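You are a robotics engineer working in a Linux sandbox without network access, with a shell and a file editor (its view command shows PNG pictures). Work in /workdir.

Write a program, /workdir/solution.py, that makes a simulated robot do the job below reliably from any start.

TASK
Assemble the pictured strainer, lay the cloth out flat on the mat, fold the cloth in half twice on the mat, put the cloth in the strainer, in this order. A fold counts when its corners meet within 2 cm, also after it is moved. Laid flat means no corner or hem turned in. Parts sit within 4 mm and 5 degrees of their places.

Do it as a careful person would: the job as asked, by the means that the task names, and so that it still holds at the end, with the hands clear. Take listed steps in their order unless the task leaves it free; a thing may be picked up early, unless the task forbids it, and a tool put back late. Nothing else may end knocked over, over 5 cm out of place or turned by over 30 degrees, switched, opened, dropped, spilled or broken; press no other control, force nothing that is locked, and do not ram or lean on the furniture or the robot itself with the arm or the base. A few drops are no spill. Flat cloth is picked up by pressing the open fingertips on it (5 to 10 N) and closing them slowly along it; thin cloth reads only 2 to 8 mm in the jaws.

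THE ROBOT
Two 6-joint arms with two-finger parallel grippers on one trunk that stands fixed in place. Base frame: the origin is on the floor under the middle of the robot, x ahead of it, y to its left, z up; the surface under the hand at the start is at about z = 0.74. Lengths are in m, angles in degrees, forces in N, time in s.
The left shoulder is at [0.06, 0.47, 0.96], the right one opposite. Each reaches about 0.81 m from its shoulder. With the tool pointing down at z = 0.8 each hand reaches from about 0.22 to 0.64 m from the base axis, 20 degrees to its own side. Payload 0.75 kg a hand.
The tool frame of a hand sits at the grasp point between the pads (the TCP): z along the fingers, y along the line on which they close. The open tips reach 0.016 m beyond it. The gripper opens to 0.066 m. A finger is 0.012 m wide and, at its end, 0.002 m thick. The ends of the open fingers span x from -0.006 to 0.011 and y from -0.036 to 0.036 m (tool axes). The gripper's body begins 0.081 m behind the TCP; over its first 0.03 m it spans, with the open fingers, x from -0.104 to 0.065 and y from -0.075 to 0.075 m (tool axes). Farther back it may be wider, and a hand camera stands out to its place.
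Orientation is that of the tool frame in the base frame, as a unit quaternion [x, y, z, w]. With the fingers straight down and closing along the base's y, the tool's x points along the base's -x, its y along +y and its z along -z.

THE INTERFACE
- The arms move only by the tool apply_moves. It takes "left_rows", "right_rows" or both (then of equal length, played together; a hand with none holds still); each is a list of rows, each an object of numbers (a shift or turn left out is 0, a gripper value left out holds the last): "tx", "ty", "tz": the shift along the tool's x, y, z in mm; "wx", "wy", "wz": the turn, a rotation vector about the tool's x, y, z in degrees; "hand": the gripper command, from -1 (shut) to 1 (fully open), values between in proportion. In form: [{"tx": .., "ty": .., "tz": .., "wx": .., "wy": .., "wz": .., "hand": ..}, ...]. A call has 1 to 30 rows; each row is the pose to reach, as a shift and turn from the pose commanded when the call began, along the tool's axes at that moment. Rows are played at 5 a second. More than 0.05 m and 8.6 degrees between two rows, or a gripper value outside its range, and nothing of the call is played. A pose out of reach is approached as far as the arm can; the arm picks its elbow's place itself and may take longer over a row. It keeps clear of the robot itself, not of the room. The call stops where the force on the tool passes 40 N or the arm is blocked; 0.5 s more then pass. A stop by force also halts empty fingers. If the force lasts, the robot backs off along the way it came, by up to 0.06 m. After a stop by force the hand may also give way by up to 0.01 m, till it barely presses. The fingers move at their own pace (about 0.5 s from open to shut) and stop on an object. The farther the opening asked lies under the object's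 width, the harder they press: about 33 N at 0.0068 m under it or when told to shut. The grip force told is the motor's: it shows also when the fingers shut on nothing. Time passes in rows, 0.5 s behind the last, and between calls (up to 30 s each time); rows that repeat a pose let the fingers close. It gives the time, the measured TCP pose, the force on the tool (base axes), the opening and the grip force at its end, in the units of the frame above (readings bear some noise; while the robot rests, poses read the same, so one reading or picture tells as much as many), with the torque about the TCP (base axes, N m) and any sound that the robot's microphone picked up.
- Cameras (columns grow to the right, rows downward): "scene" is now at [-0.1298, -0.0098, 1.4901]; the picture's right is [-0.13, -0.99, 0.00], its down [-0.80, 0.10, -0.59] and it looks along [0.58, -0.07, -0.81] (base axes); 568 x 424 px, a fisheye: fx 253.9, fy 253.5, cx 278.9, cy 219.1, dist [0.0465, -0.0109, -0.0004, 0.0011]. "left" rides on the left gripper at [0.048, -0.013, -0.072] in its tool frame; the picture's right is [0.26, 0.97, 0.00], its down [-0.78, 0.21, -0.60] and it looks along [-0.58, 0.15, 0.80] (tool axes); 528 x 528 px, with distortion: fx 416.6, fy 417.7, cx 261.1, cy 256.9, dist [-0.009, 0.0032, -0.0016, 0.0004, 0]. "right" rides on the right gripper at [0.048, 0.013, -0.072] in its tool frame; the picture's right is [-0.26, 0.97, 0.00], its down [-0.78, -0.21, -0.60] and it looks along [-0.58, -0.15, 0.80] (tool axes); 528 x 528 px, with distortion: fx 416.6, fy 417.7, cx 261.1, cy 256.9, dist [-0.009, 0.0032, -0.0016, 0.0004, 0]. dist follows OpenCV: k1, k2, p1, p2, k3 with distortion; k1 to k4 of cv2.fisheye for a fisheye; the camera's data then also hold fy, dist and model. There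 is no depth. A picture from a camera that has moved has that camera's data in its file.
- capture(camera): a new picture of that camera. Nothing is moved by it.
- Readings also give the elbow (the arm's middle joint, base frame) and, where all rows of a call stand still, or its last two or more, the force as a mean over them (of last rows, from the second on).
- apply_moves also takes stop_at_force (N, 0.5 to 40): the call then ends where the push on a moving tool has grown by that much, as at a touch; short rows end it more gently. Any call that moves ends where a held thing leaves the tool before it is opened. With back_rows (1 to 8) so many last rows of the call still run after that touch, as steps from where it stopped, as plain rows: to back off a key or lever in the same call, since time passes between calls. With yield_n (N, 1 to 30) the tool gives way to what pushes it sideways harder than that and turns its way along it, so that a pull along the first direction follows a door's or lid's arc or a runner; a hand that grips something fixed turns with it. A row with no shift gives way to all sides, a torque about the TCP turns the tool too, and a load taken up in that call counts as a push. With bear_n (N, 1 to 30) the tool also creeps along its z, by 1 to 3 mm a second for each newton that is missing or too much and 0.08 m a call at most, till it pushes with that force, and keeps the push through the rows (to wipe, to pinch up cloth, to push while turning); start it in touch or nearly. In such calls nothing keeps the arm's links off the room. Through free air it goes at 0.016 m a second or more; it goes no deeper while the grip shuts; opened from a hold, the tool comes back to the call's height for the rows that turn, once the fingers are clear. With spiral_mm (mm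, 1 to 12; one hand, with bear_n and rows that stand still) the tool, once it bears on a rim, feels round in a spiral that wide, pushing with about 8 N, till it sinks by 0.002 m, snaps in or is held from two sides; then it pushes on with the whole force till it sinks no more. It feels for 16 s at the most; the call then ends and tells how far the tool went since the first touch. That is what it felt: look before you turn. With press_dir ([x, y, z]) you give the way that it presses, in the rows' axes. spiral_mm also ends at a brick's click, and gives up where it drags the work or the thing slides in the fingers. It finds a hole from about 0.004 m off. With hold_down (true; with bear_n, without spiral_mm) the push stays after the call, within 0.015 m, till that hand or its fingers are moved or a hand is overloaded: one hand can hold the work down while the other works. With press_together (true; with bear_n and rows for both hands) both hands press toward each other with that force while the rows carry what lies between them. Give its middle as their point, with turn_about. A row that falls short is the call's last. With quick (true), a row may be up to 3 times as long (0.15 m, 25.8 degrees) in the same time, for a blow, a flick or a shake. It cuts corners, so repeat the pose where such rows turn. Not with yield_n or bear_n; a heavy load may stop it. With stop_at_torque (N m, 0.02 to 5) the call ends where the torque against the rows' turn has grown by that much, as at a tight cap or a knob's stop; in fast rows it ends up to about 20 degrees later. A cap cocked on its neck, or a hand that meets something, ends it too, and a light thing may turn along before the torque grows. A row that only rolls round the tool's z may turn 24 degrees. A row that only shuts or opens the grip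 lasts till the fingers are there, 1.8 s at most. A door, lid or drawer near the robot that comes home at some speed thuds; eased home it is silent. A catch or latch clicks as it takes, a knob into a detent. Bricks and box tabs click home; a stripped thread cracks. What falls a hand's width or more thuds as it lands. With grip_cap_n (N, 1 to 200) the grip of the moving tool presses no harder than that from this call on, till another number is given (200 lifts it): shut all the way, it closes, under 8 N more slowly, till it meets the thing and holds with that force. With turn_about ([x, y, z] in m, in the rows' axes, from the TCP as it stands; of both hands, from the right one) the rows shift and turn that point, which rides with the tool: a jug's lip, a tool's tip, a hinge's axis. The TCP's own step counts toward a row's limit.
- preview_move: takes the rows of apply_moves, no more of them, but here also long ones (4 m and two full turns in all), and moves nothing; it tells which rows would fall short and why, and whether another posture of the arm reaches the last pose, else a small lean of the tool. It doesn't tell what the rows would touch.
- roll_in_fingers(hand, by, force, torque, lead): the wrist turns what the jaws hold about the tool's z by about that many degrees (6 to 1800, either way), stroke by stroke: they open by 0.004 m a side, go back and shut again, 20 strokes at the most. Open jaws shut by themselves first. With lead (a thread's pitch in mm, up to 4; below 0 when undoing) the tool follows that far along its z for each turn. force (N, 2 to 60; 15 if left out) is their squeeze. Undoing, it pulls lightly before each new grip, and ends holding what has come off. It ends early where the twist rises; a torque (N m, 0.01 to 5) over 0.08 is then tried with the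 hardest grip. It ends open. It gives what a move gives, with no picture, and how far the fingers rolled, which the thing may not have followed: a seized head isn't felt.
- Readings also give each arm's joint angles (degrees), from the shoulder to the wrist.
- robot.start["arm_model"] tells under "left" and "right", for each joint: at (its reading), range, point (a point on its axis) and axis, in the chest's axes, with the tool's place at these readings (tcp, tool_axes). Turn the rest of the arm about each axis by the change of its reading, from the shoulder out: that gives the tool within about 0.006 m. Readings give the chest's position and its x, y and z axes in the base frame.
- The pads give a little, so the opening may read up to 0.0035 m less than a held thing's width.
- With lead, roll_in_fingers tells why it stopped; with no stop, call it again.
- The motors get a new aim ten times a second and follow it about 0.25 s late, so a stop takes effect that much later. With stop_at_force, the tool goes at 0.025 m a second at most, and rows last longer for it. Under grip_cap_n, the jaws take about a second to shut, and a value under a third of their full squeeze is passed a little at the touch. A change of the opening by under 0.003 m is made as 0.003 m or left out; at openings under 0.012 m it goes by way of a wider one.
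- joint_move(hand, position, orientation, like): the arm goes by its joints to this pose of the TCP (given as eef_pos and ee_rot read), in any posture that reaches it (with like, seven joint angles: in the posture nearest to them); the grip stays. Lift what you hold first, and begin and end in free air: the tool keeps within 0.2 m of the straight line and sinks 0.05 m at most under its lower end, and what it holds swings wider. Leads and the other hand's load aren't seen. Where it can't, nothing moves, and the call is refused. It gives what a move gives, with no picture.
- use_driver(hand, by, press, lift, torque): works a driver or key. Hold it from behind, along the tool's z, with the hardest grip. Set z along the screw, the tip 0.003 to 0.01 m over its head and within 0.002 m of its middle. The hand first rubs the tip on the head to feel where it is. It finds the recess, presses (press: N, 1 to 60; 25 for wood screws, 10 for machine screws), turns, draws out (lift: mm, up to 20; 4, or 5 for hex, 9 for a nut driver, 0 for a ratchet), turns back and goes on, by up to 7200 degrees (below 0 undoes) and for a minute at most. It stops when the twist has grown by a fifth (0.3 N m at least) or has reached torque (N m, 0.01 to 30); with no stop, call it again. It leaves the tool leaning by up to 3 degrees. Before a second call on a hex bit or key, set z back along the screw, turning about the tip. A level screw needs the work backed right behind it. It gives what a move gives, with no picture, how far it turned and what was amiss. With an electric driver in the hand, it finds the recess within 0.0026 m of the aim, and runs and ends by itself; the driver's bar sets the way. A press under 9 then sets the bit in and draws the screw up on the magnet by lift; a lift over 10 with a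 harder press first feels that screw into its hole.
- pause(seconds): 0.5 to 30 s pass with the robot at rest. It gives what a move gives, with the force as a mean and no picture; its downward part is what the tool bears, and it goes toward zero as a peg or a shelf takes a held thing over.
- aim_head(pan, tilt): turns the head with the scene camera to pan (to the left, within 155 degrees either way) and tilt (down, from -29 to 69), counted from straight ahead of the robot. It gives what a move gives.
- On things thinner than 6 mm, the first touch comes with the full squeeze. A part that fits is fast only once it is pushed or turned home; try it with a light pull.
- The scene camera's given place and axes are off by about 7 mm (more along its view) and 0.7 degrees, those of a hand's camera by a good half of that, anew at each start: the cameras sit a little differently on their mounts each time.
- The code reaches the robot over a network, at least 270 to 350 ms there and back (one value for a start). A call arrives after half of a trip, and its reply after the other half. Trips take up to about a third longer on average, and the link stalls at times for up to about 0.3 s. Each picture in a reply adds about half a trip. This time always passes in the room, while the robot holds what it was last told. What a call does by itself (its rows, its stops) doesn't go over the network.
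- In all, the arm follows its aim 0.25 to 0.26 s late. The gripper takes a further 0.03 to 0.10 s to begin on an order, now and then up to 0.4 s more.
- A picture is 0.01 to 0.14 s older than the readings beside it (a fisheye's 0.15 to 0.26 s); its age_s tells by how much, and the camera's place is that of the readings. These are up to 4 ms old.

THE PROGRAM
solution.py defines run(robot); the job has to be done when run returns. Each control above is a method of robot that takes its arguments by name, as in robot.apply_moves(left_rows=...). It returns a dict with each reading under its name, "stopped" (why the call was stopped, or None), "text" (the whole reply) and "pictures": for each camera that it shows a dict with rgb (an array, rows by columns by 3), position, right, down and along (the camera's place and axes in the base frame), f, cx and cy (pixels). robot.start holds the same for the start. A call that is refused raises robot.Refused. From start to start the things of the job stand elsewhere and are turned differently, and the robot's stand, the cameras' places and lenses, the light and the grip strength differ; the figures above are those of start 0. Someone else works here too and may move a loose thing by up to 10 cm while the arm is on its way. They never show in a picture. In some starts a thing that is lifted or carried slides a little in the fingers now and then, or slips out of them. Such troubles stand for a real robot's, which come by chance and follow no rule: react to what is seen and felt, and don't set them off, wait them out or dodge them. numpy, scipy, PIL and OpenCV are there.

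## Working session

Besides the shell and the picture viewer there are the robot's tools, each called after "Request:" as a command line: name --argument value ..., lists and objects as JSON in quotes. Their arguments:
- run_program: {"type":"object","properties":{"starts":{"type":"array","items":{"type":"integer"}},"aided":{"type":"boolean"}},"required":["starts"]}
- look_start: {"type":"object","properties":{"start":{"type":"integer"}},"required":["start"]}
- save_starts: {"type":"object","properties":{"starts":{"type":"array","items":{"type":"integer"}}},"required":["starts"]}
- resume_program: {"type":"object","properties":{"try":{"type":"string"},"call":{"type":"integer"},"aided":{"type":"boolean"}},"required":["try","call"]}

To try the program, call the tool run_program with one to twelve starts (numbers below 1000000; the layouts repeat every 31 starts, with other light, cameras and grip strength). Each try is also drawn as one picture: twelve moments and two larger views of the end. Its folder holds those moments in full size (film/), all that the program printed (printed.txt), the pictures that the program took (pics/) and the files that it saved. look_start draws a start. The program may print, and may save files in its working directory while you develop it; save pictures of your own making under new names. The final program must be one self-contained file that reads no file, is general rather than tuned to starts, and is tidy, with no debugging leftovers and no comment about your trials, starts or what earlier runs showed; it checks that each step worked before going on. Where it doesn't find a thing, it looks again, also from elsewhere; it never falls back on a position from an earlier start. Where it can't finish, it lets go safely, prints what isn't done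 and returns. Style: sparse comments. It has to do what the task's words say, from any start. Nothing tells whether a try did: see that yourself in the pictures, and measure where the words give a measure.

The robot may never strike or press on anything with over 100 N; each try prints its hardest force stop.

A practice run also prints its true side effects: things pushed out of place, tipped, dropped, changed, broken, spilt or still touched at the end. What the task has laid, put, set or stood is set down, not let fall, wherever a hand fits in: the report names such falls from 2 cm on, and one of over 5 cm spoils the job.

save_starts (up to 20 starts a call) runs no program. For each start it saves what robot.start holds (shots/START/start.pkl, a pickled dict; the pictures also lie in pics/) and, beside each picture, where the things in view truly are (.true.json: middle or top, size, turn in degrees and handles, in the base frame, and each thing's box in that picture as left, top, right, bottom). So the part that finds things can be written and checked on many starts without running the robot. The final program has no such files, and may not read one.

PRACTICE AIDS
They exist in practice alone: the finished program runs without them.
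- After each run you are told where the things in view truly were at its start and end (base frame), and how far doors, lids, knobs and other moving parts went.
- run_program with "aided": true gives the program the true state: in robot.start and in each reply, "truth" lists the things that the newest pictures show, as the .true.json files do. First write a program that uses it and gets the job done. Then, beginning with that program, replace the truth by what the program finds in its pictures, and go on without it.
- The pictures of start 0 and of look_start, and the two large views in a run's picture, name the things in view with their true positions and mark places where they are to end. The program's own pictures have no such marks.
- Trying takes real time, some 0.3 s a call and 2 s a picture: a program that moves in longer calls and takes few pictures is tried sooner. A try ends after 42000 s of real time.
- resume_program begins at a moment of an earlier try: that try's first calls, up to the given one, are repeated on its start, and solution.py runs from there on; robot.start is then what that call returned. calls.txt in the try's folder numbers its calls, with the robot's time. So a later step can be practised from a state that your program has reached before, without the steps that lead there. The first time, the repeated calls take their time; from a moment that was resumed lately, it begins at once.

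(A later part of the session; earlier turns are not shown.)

```bash
cd /workdir && cat dry3.py && cat lg.sh && cat pq.py && cat sumr.py && diff src_v039/78_fold.py src/78_fold.py | head -150
```

```text
"""dry3.py [steps]: plans every cloth step kinematically on made-up outlines, for each place of the mat"""
import sys,os,pickle,time,numpy as np,cv2,replay,traceback
os.environ['DBGLOG']='/tmp/dbg.txt'
m=replay.module(); rows=[0]; worst={}
def play(rig,paths,widths=None,forces=None,**o):
    for i in range(len(next(iter(paths.values())))):
        for arm,p in paths.items():
            worst['jump']=max(worst.get('jump',0),np.abs(p[i]-arm.goal).max()); arm.goal=arm.q=arm.aim=p[i]; arm.width=0.0035
        g=m.arm_gap({a:a.q for a in rig.arms}); worst['gap']=min(worst.get('gap',1),g)
        if g<0.003: worst[traceback.extract_stack()[-3].name+str(traceback.extract_stack()[-3].lineno)]=g
    rows[0]+=len(p); return True
def sync(rig,arm,q): arm.goal=arm.q=arm.aim=q; arm.lost=False
def stretch(w,width):
    w.through(w.line(m.at([0.45,w.place[1]+.015],1.01),TAUT[0])); return TAUT[0]
TAUT=[0.33]; m.Laundry.stretch=stretch; m.DBG['draw']=None
m.Rig.play=play; m.Rig.sync=sync; m.Rig.rest=lambda *a:None; m.Rig.settle=lambda *a:True; m.Rig.look=lambda rig,arm=None:None; m.last_force=lambda a:0
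Real=m.Sight
def made(poly):
    s=Real.__new__(Real); poly=np.array(poly,float); s.plan=plan=m.Plan(m.at(poly.mean(0),m.MAT_TOP+0.001),0.3,0.3,0.001)
    mask=np.zeros(plan.shape,np.uint8); cv2.fillPoly(mask,[np.int32(np.round(plan.cell(poly)[:,::-1]))],1); s.mask=mask>0
    s.outline=plan.place(cv2.findContours(mask,0,1)[0][0][:,0,::-1]); s.points=plan.points[s.mask]; s.maps=[]
    s.area=s.mask.sum()*1e-6/m.SIDE**2; s.found=s.whole=True; s.middle=s.points.mean(0); s.shading=lambda p:0.02; s.unlike_corner=lambda *a:0.5; s.seen=np.ones(plan.shape,np.uint8); return s
def setup(my):
    st=pickle.load(open('state/6.pkl','rb'))[1]; rig=m.Rig.__new__(m.Rig); rig.stopped=None; rig.holding=[]; rig.robot=type('R',(),dict(Refused=KeyError))
    rig.left,rig.right=rig.arms=m.Arm.__new__(m.Arm),m.Arm.__new__(m.Arm)
    for arm,name in zip(rig.arms,('left','right')):
        arm.lens=(np.array([417.,417.]),np.array([261.,257.])); arm.__dict__.update(st['arms'][name])
    d=np.array([0,my-st['mat'][1,3],0]); return m.Laundry(rig,m.shifted(st['mat'],d),m.shifted(st['sieve'],d))
def rect(c,hx,hy,a=0): return [(c+m.spin(a)@[x,y,0])[:2] for x,y in ((-hx,hy),(-hx,-hy),(hx,-hy),(hx,hy))]
#!/bin/bash
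sed 's/np.float64//g' runs/$1/dbg.txt | grep -v "drawn\|\] Z D\|creep\|\] draw \|^\[[^]]*\] cpu" | cut -c1-${2:-200}
"""pq.py cols scale RUN_startN:p,p ... : like pp.py, for resumed runs (counts from the end using the log)"""
import sys,glob,cv2,re,numpy as np
rot='-r' in sys.argv; a=[x for x in sys.argv[1:] if x!='-r']; cols,scale=int(a[0]),float(a[1]); ims=[]
for spec in a[2:]:
    run,ps=spec.split(':'); fs=sorted(glob.glob(f'runs/{run}/pics/*.png'),key=lambda f:int(f.split('/')[-1].split('_')[0]))
    total=int(re.findall(r' p(\d+)\]',open(f'runs/{run}/dbg.txt').read())[-1]); fs=fs[-total:]
    for p in ps.split(','):
        im=cv2.imread(fs[int(p)-1])
        if 'scene' in fs[int(p)-1]: im=cv2.resize(im[110:320,175:385],(528,528),interpolation=cv2.INTER_CUBIC)
        elif rot: im=np.ascontiguousarray(im[::-1,::-1])
        im=cv2.resize(im,None,fx=scale,fy=scale,interpolation=cv2.INTER_AREA); cv2.putText(im,f"{run.split('start')[1]}:p{p}",(4,16),0,0.55,(0,255,255),2); ims.append(im)
while len(ims)%cols: ims.append(ims[0]*0)
cv2.imwrite('v/a.png',np.vstack([np.hstack(ims[i:i+cols]) for i in range(0,len(ims),cols)]))
"""sumr.py RUN [starts]: one line per cloth step"""
import sys,glob,re
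import numpy as np
def detail(x):
    if float(x.split()[2])<0.75: return ''
    c=np.array(eval(re.search(r'(\[\[.*?\]\])',x)[1]),float); c=c[np.argsort((np.degrees(np.arctan2(*(c-c.mean(0))[:,1::-1].T))-90)%360)]
    n=np.linalg.norm; return ' [z %s s %s]'%(' '.join('%d'%z for z in c[:,2]),' '.join('%d'%s for s in n(c-np.roll(c,-1,0),axis=1)))
run=sys.argv[1]
ds=[f'runs/{run}_start{s}' for s in sys.argv[2:]] or sorted(glob.glob(f'runs/{run}_start*'),key=lambda d:int(d.split('start')[1]))
for d in ds:
    L=open(d+'/dbg.txt').read().split('\n'); line=''; on=False
    print('==',d)
    for l in L:
        m=re.match(r'\[(\d+) (\d+)s p(\d+)\] (.*)',l)
        if not m: continue
        n,t,p,x=m.groups(); w=x.split()
        if not w: continue
        if w[0] in('ASSEMBLED','restored'): on=True
        if not on: continue
        if w[0]=='STEP':
            if w[1]=='find_strainer': continue
            print(line); line=f"{n}/{t}s/p{p} {w[1]}"
        elif w[0] in('STATE','BRUSHED','SQUARED'): line+=f" => p{p} {w[2]}"+detail(x)
        elif w[0]=='FLAT': line+=' FLAT'
        elif w[0]=='area': line+=' a'+w[1][:4]
        elif w[0]=='DONE': line+='' if w[2]=='True' else ' '+w[2].upper()
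        elif w[0]=='CORNER': line+=f" C{w[1][0]} off{w[-3]}"
        elif w[0]=='hem': hem=' (%s %s %s %s)'%(w[1][:4],w[-1],w[-2][0],re.search(r'\[(\d+, \d+)\]',x)[1]); line+=hem*(w[1]!='inf')
        elif w[0]=='pinched': line+=' P'+'/'.join(str(round(float(v)*1000,1)) for v in re.findall(r"', ([\d.e-]+),",x))
        elif w[0]=='kite': line+=f" kite{w[2]}"
        elif w[0]=='tip': line+=' '+re.search(r'off (\d+) ([\d.]{3,4})',x)[0][4:].replace(' ','@')
        elif w[0]=='stretched': line+=f' str{w[1][:5]}'
        elif w[0]=='STOPPED': line+=' STOP:'+('arm' if 'other arm' in x else 'slip' if 'left the tool' in x else x[8:40])
        elif w[0] in('TROUBLE','NO'): line+=' !'+x[8:50]
        elif w[0]=='diagonal': line+=f' D{w[1]} {float(w[2])*1000:.0f}>{float(w[3])*1000:.0f}'
        elif w[0]=='brush': line+=f' c{w[1]}'
        elif w[0]=='faults': line+=' f'+re.sub(r'[. ]+',' ',x[7:]).replace(' ]',']').replace('[ ','[')
        elif w[0]=='Z' and w[1]=='seen' and 'most' in x:
            g=lambda k:re.search(k+r' (\[.*?\])',x)[1].replace(' ','')
            line+=f" => p{p} held{g('held')} free{g('free')} z{g(' z')} most "+re.search(r'most (\d+)',x)[1]
        elif w[0]=='Z' and w[1]=='clamped': line+=' clamp'+re.findall(r'\[[^\[]*\]',x)[-1].replace(' ','')
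        elif w[0]=='folded?': line+=' F'+w[1]+re.sub(r'[. ]+',' ',re.search(r'\[.*\]',x)[0]).replace(' ]',']')+'%.0f'%(1000*float(w[-1]))
        elif w[0] in('AGAIN','OVERTIME','FAILED'): line+=' '+w[0]
        elif w[0]=='in': line+=' '+x
    print(line)
6,8c6,8
< # Layers are clamped between the fingers, BITE deep, where they overhang the mat's near edge and leave a gap above the table.
< BITE = 0.022
< OVERHANG = 0.033
---
> # Layers are clamped from the side. Open ones are first raised in an arch by the other hand; a fold overhangs the mat's near edge.
> OVERHANG = 0.011
> ENTRY = 0.02
10,13c10,15
< # The lower fingertip's way: how far in from the cloth's rim, how high above the table, and the share of the full opening.
< WAY_UNDER = [(-0.04, 0.13, 1), (-0.036, 0.008, 1), (-0.02, 0.003, 1), (-0.008, 0.0016, 1), (0.007, 0.0016, 1), (0.012, 0.006, 1),
<              (0.018, 0.011, 1), (BITE + 0.006, 0.01, 1), (BITE, 0.01, 1)]
< WAY_SHUT = [(BITE, 0.01 + 0.003 * s, 1 - s) for s in (0.25, 0.5, 0.7, 0.85, 1)]
---
> # The lower fingertip's way: how far in from the cloth's rim, how high above the table, and the opening. Bite is how much cloth it gets.
> Clamp = collections.namedtuple('Clamp', 'under shut bite')
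> IN_ARCH = Clamp([(-0.085, 0.13, 0.056), (-0.026, 0.011, 0.056), (-0.008, 0.007, 0.056), (0.018, 0.007, 0.056)],
>                 [(0.018 + 0.006 * s, 0.007 + 0.015 * s, 0.056 * (1 - s)) for s in (0.25, 0.5, 0.7, 0.85, 1)], 0.017)
> AT_EDGE = Clamp([(-0.04, 0.13, 0.05), (-0.03, 0.008, 0.05), (-0.016, 0.003, 0.05), (-0.006, 0.0016, 0.05), (0.009, 0.0016, 0.05),
>                  (0.014, 0.006, 0.05), (0.02, 0.01, 0.05)], [(0.02, 0.01 + 0.003 * s, 0.05 * (1 - s)) for s in (0.25, 0.5, 0.7, 0.85, 1)], 0.004)
15,16c17,18
< ATTITUDES = np.array(list(itertools.product(range(10, 61, 5), range(-20, 41, 5), range(-30, 41, 5))), float)
< STRIP_HEADING, CORNER_HEADING = 6, -147
---
> ATTITUDES = np.array(list(itertools.product(range(10, 61, 5), range(-20, 41, 5), range(-45, 46, 5))), float)
> STRIP_HEADING, CORNER_HEADING = 10, -40
49c51
<         self.strip_y = y + max(-0.03 - 0.22 * y, -0.055) + (spin(STRIP_HEADING) @ [SIDE / 2, SIDE / 4, 0])[1]
---
>         self.strip_y = y + (-0.045 - 0.18 * y) + (spin(STRIP_HEADING) @ [SIDE / 2, SIDE / 4, 0])[1]
75,77c77,78
<     def clamp_route(self, arm, near, far):
<         """Poses that slide the lower finger under the rim from near to far and bring the other down on it; also the hand's skew."""
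<         rim = near + (far - near) * (self.edge_x(near[1]) - 0.008 - near[0]) / (far - near)[0]
---
>     def clamp_route(self, arm, rim, clamp):
>         """Poses that slide the lower finger under the rim and bring the other down on it; also the hand's skew."""
80,81c81,82
<             poses = [sideways(arm, at(rim, TABLE + z) - self.mat[:3, 1] * arm.side * inward + across * (share * FULL_OPEN / 2 + 0.002), 0, lean, 0, skew)
<                      for inward, z, share in WAY_UNDER + WAY_SHUT]
---
>             poses = [sideways(arm, at(rim, TABLE + z) - self.mat[:3, 1] * arm.side * inward + across * (width / 2 + 0.002), 0, lean, 0, skew)
>                      for inward, z, width in clamp.under + clamp.shut]
85c86
<         raise Failed('the hands do not reach the mat\'s edge')
---
>         raise Failed('the hands do not reach the cloth\'s rim')
87,97c88,99
<     def squeeze(self, routes, marks):
<         paths = self.rig.lines(routes, 0.05)
<         shares = np.interp(np.linspace(0, len(marks) - 1, len(next(iter(paths.values())))), range(len(marks)), [mark[2] for mark in marks])
<         return self.rig.play(paths, dict.fromkeys(paths, shares * FULL_OPEN))
< 
<     def clamp(self, routes, least):
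<         """Clamp the cloth's rims. If a hand reads less than all layers, the hands let go and back out again."""
<         rig, arms, under = self.rig, list(routes), len(WAY_UNDER)
<         if len(arms) == 1:
<             rig.park(rig.other(*arms))
<         rig.go(stage(routes, 0))
---
>     def squeeze(self, arm, route, marks):
>         path = self.rig.lines({arm: route}, 0.05)[arm]
>         return self.rig.play({arm: path}, {arm: np.interp(np.linspace(0, len(marks) - 1, len(path)), range(len(marks)), [mark[2] for mark in marks])})
> 
>     def back_out(self, arm, route, clamp):
>         self.rig.holding = [other for other in self.rig.holding if other is not arm]
>         self.squeeze(arm, route[-2:len(clamp.under) - 2:-1], clamp.shut[-2::-1] + clamp.under[-1:])
>         self.rig.follow({arm: route[len(clamp.under) - 2:0:-1]}, 0.012)
> 
>     def clamp(self, arm, route, clamp, least):
>         """Clamp the rim from the route's second pose on. A hand that reads less than all layers lets go and backs out again."""
>         rig, under = self.rig, len(clamp.under)
99,106c101,107
<             rig.follow(part(routes, 1, 2), 0.02)
<             rig.settle(arms, 0.0015, 0.7, 2)
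<             if self.creep({arm: [shifted(T, UP * lift) for T in route[2:under]] for arm, route in routes.items()}):
<                 dbg_layers('under', self); DBG['pics_on'] and rig.look(arms[0])  # DBG
<                 self.squeeze(part(routes, under), WAY_SHUT)
<                 dbg_layers('clamped', self); DBG['pics_on'] and rig.look(arms[0])  # DBG
<                 if not rig.stopped and min(arm.width for arm in arms) > least:
<                     rig.holding = arms
---
>             rig.settle([arm], 0.0015, 0.7, 2)
>             if self.creep({arm: [shifted(T, UP * lift) for T in route[2:under]]}):
>                 dbg_layers('under', self); DBG['pics_on'] and rig.look(arm)  # DBG
>                 self.squeeze(arm, route[under:], clamp.shut)
>                 dbg_layers('clamped', self); dbg_bite(self, arm); DBG['pics_on'] and rig.look(arm)  # DBG
>                 if not rig.stopped and arm.width > least:
>                     rig.holding.append(arm)
108c109
<                 self.squeeze({arm: route[-2:under - 2:-1] for arm, route in routes.items()}, WAY_SHUT[-2::-1] + WAY_UNDER[-1:])
---
>                 self.back_out(arm, route, clamp)
110c111
<         rig.follow({arm: route[2::-1] for arm, route in routes.items()}, 0.012)
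---
>             rig.follow({arm: route[1:2]}, 0.012)
113a115,145
>     def clamp_in_arch(self, corner, inward, route, least):
>         """The left hand pushes the layers up into an arch that runs to the corner, and the right one clamps them there."""
>         rig, left = self.rig, self.rig.left
>         pinch = Pinch(corner + inward * 0.043, heading(inward) + 90, 0.054, gap=0.025)
>         options = sorted((option for flip in (90, -90) for option in self.grips(left, pinch, flip)), key=lambda option: option[0])
>         clear = ((T, self.way_up({left: T})) for _, T, _ in options if all(hand_gap(T, S) > 0.012 for S in route[1:]))
>         T, above = next(((T, above[left]) for T, above in clear if above), (None, None))
>         if T is None:
>             raise Failed('the hands do not reach the cloth\'s corner')
>         dbg('arch', int(norm(upright(T)[0])), np.round(T[:3, 0], 1))  # DBG
>         rig.go({left: above[-1], rig.right: route[0]}, {left: pinch.opening, rig.right: IN_ARCH.under[0][2]})
>         done = rig.follow({left: [backed(T, 0.016)], rig.right: route[1:2]}, 0.022) and self.gather({left: pinch}, {left: T})
>         dbg_layers('arched', self); DBG['pics_on'] and rig.look(rig.right)  # DBG
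>         done = done and self.clamp(rig.right, route, IN_ARCH, least)
>         rig.move(left, shifted(left.tool(), UP * 0.002), width=pinch.gap + 0.008)
>         rig.follow({left: [backed(T, 0.04), above[-1]]}, 0.02)
>         if not done:
>             rig.follow({rig.right: route[:1]}, 0.02)
>         dbg_layers('handed', self)  # DBG
>         return done
> 
>     def clamp_at_edge(self, route):
>         rig, left = self.rig, self.rig.left
>         for deeper in (0, 0.007, 0.014):
>             poses = [shifted(T, -self.mat[:3, 1] * deeper) for T in route]
>             rig.go({left: poses[0]}, AT_EDGE.under[0][2]) if not deeper else None
>             if rig.follow({left: poses[1:2]}, 0.02) and self.clamp(left, poses, AT_EDGE, FIRM):
>                 return True
>         rig.follow({left: route[:1]}, 0.02)
>         return False
> 
187,190c219,221
<     def turnover(self, arm, start, skew, near, far):
<         """Poses that take the clamped corner at near over onto the one at far, and then the hand away."""
<         first, along = tips(start), unit(far - near)
<         last = at(first + along * ((far + near - 2 * first) @ along + 0.002), MAT_TOP + 0.016)
---
>     def turnover(self, arm, start, skew, end, bite):
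>         """Poses that roll the clamped corner over and take the fingertips to the end, and then the hand away."""
>         first, last = tips(start), at(end, MAT_TOP + 0.016)
193c224
<         away = last + [(0, arm.side * y, z) for y, z in ((-0.003, 0.005), (BITE + 0.004, 0.006), (BITE + 0.01, 0.03), (BITE + 0.01, 0.07), (BITE + 0.01, 0.11))]
---
>         away = last + [(0, arm.side * y, z) for y, z in ((-0.003, 0.005), (bite + 0.008, 0.006), (bite + 0.014, 0.03), (bite + 0.014, 0.07), (bite + 0.014, 0.11))]
199c230
<                 dbg('turnover', arm.name, roll)  # DBG
---
>                 dbg('turnover', arm.name, roll, int(heading(route[-6][:3, 2])), int(norm(upright(route[-6])[0])))  # DBG
207,210c238,250
<         for arm, rim in zip(rig.arms, (quad[[0, 3]], quad[[1, 2]])):
<             clamps[arm], skew = self.clamp_route(arm, *rim)
<             routes[arm] = self.turnover(arm, clamps[arm][-1], skew, *rim)
```

```bash
cd /workdir && ./lg.sh 040_start4 220 | tail -60; ls runs | tail -8; grep -n "def clamp_in_arch" -A32 runs/040_start4/solution.py
```

```text
[1 816s p0] restored 4
[10 824s p4] Z seen [65.7, 65.9]
[10 824s p4] slide left 0 [0.4629 0.1052 0.745 ] [0.39   0.1251 0.744 ] -54.5059
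[27 850s p6] Z seen [65.7, 65.9]
[27 850s p6] READY [0.3828 0.0248 0.745 ] -93.2419
[27 850s p6] beak [True, True, True, True, True, True, True, True, True] [(0.0), (0.0), (0.0), (0.0), (0.0), (0.0), (0.0), (0.0), (0.0)]
[27 850s p6] options [((3.8), 44, (0.035)), ((3.1), 40, (0.034)), ((2.9), 36, (0.031)), ((2.7), 31, (0.028)), ((2.5), 27, (0.022)), ((2.3), 24, (0.017)), ((2.1), 19, (0.011)), ((1.9), 15, (0.004)), ((1.6), 24, (0.009)), 
[27 850s p6] R before [[-4, -2, 4], [-8, 1, 8], [-4, -4, 9], [-10, 1, 10]] most 9 [65.7, 65.9]
[36 866s p7] pressed [('left', array([ 5. , -2.8,  5.8, -0.6, -1. , -0.3]), [-1.1, 0.8, 14.0], array([ 0.1,  0.9, -0.4]), 24)]
[37 868s p7] pinched [('left', 0.0265, array([ 3. , -2.9,  6.3]))] [56]
[37 868s p7] R arched [[-3, 2, 21], [-13, 1, 37], [-4, 1, 22], [-19, 8, 36]] most 23 [26.5, 44.9]
[44 875s p9] R under [[-3, 2, 22], [-13, 1, 37], [-5, 1, 23], [-19, 8, 36]] most 22 [26.5, 44.9]
[46 878s p10] R clamped [[-19, 1, 28], [-17, -3, 31], [-20, 0, 28], [-20, 4, 30]] most 8 [24.4, 4.2]
[46 878s p10] tips [-26.5   0.5  21.8]
[50 882s p12] R handed [[-20, 0, 28], [-17, -3, 31], [-21, 0, 28], [-21, 4, 30]] most 9 [34.3, 4.2]
[54 891s p13] R lifted [[8, 1, 230], [10, -3, 234], [7, 0, 230], [6, 4, 231]] most 9 [65.9, 4.2]
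038_start3
038_start5
038_start8
039_start1
039_start12
039_start3
040_start4
041_start15
```

```bash
cd /workdir && grep -n "def way_into_sieve" -A42 src_v039/78_fold.py; grep -n "def tool_down" -A8 src/10_core.py
```

```text
97:def tool_down(yaw, lean=0.0, lean_heading=None):
98-    """Fingers down, the hand camera looking along yaw; the tips then swung by lean toward lean_heading."""
99-    axis = np.cross(toward(yaw if lean_heading is None else lean_heading), UP)
100-    return turn(axis * np.radians(lean)) @ spin(yaw) @ np.diag([-1.0, 1.0, -1.0])
101-
102-
103-def least_squares(residuals, x, scale=1.0, steps=5):
104-    """Gauss-Newton with Cauchy weights; x is in units of its prior spread about zero."""
105-    x = np.array(x, float)
```

```bash
cd /workdir && sed -n '/def slide(/,$p' src_v039/78_fold.py
```

```text
    def slide(self, spot, place, swing):
        options = (self.sliding_route(arm, spot, place, swing, yaw) for arm in self.rig.arms for yaw in range(0, 360, 20))
        for cost, arm, poses in sorted(options, key=lambda option: option[0]):
            if poses and self.way_up({arm: poses[0]}) and self.way_up({arm: poses[-1]}):
                dbg('slide', arm.name, cost, spot, place, swing)  # DBG
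                return self.drag({arm: poses}, FULL_OPEN)
        raise Failed('the hands do not reach across the cloth')

    def lift_into_sieve(self, sight, least):
        """Clamp the stack of free corners, and lay the cloth that hangs from it into the sieve."""
        rig, arm, way = self.rig, self.rig.right, toward(-135 + wrap(heading(self.sieve[:, 0]), 90))
        clamp = self.clamp_route(arm, *sight.quad()[1:3])[0]
        first = tips(clamp[-1])
        path = landing(self.sieve[:3, 3] + way * 0.068 + UP * (MESH_HEIGHT + 0.016), way, 0.165, 0.015)
        points = [first + [0.005, 0.005, 0.03], first + [0.03, 0.03, 0.12], at(first + [0.06, 0.04, 0], path[0][2]), path[0] + UP * 0.02, *path[1:]]
        points += [path[-1] + (0, y, z) for y, z in ((0.002, 0.004), (-BITE - 0.002, 0.016), (-BITE - 0.008, 0.04), (-BITE - 0.008, 0.11))]
        routes = self.plan({arm: clamp[-1]}, {arm: points}, None, np.cross(toward(90), UP) * 35)[1]
        if not routes:
            raise Failed('the hand does not reach into the strainer')
        dbg('leans', [int(norm(upright(T)[0])) for T in routes[arm]])  # DBG
        if not (self.clamp({arm: clamp}, least) and rig.follow(part(routes, 0, 4), 0.018)):
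            return False
        rig.rest(0.8)
        dbg_layers('hung', self); DBG['pics_on'] and rig.look()  # DBG
        if not (self.has_cloth() and rig.follow(part(routes, 4, -4), 0.016) and self.has_cloth()):
            return False
        self.unclamp(part(routes, -4))
        return True

    def stow(self, sight, ease):
        """Turn the folded cloth's free corners out over the mat's edge and lift it by them into the sieve. True if it was let go there."""
        for _ in range(7):
            quad = sight.quad()
            middle, self.loose = quad.mean(0), min(quad, key=lambda p: norm(p - self.loose))
            if not is_folded(sight, 2, ease):
                return False
            swing = (CORNER_HEADING - heading(self.loose - middle) + 160) % 360 - 160
            y, ease = self.middle[1] + 0.035, max(ease, 0.003)
            corner = spin(swing) @ (self.loose - middle)
            place = at([self.edge_x(y) - OVERHANG - 0.005 - corner[0], y], MAT_TOP)
            dbg('packet errors', mm(place - middle), swing)  # DBG
            if abs(swing) < 7 and abs(self.loose[0] - (place + corner)[0]) < 0.007 and abs(place[1] - middle[1]) < 0.02:
                if self.attempt(self.lift_into_sieve, sight, FOUR_LAYERS - ease / 20):
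                    return True
                place = middle
            elif self.attempt(self.slide, middle, place, swing):
                self.loose = place + corner
            sight = self.see(place, 0.12)
        return False

    def lies_in_sieve(self):
        sight = self.see(self.sieve[:3, 3], 0.12)
        dbg('in sieve', square_distance(self.sieve, sight.outline).max(), sight.area, is_folded(sight, 2, 0))  # DBG
        return square_distance(self.sieve, sight.outline).max() < 0.108 and 0.19 < sight.area < 0.34
```

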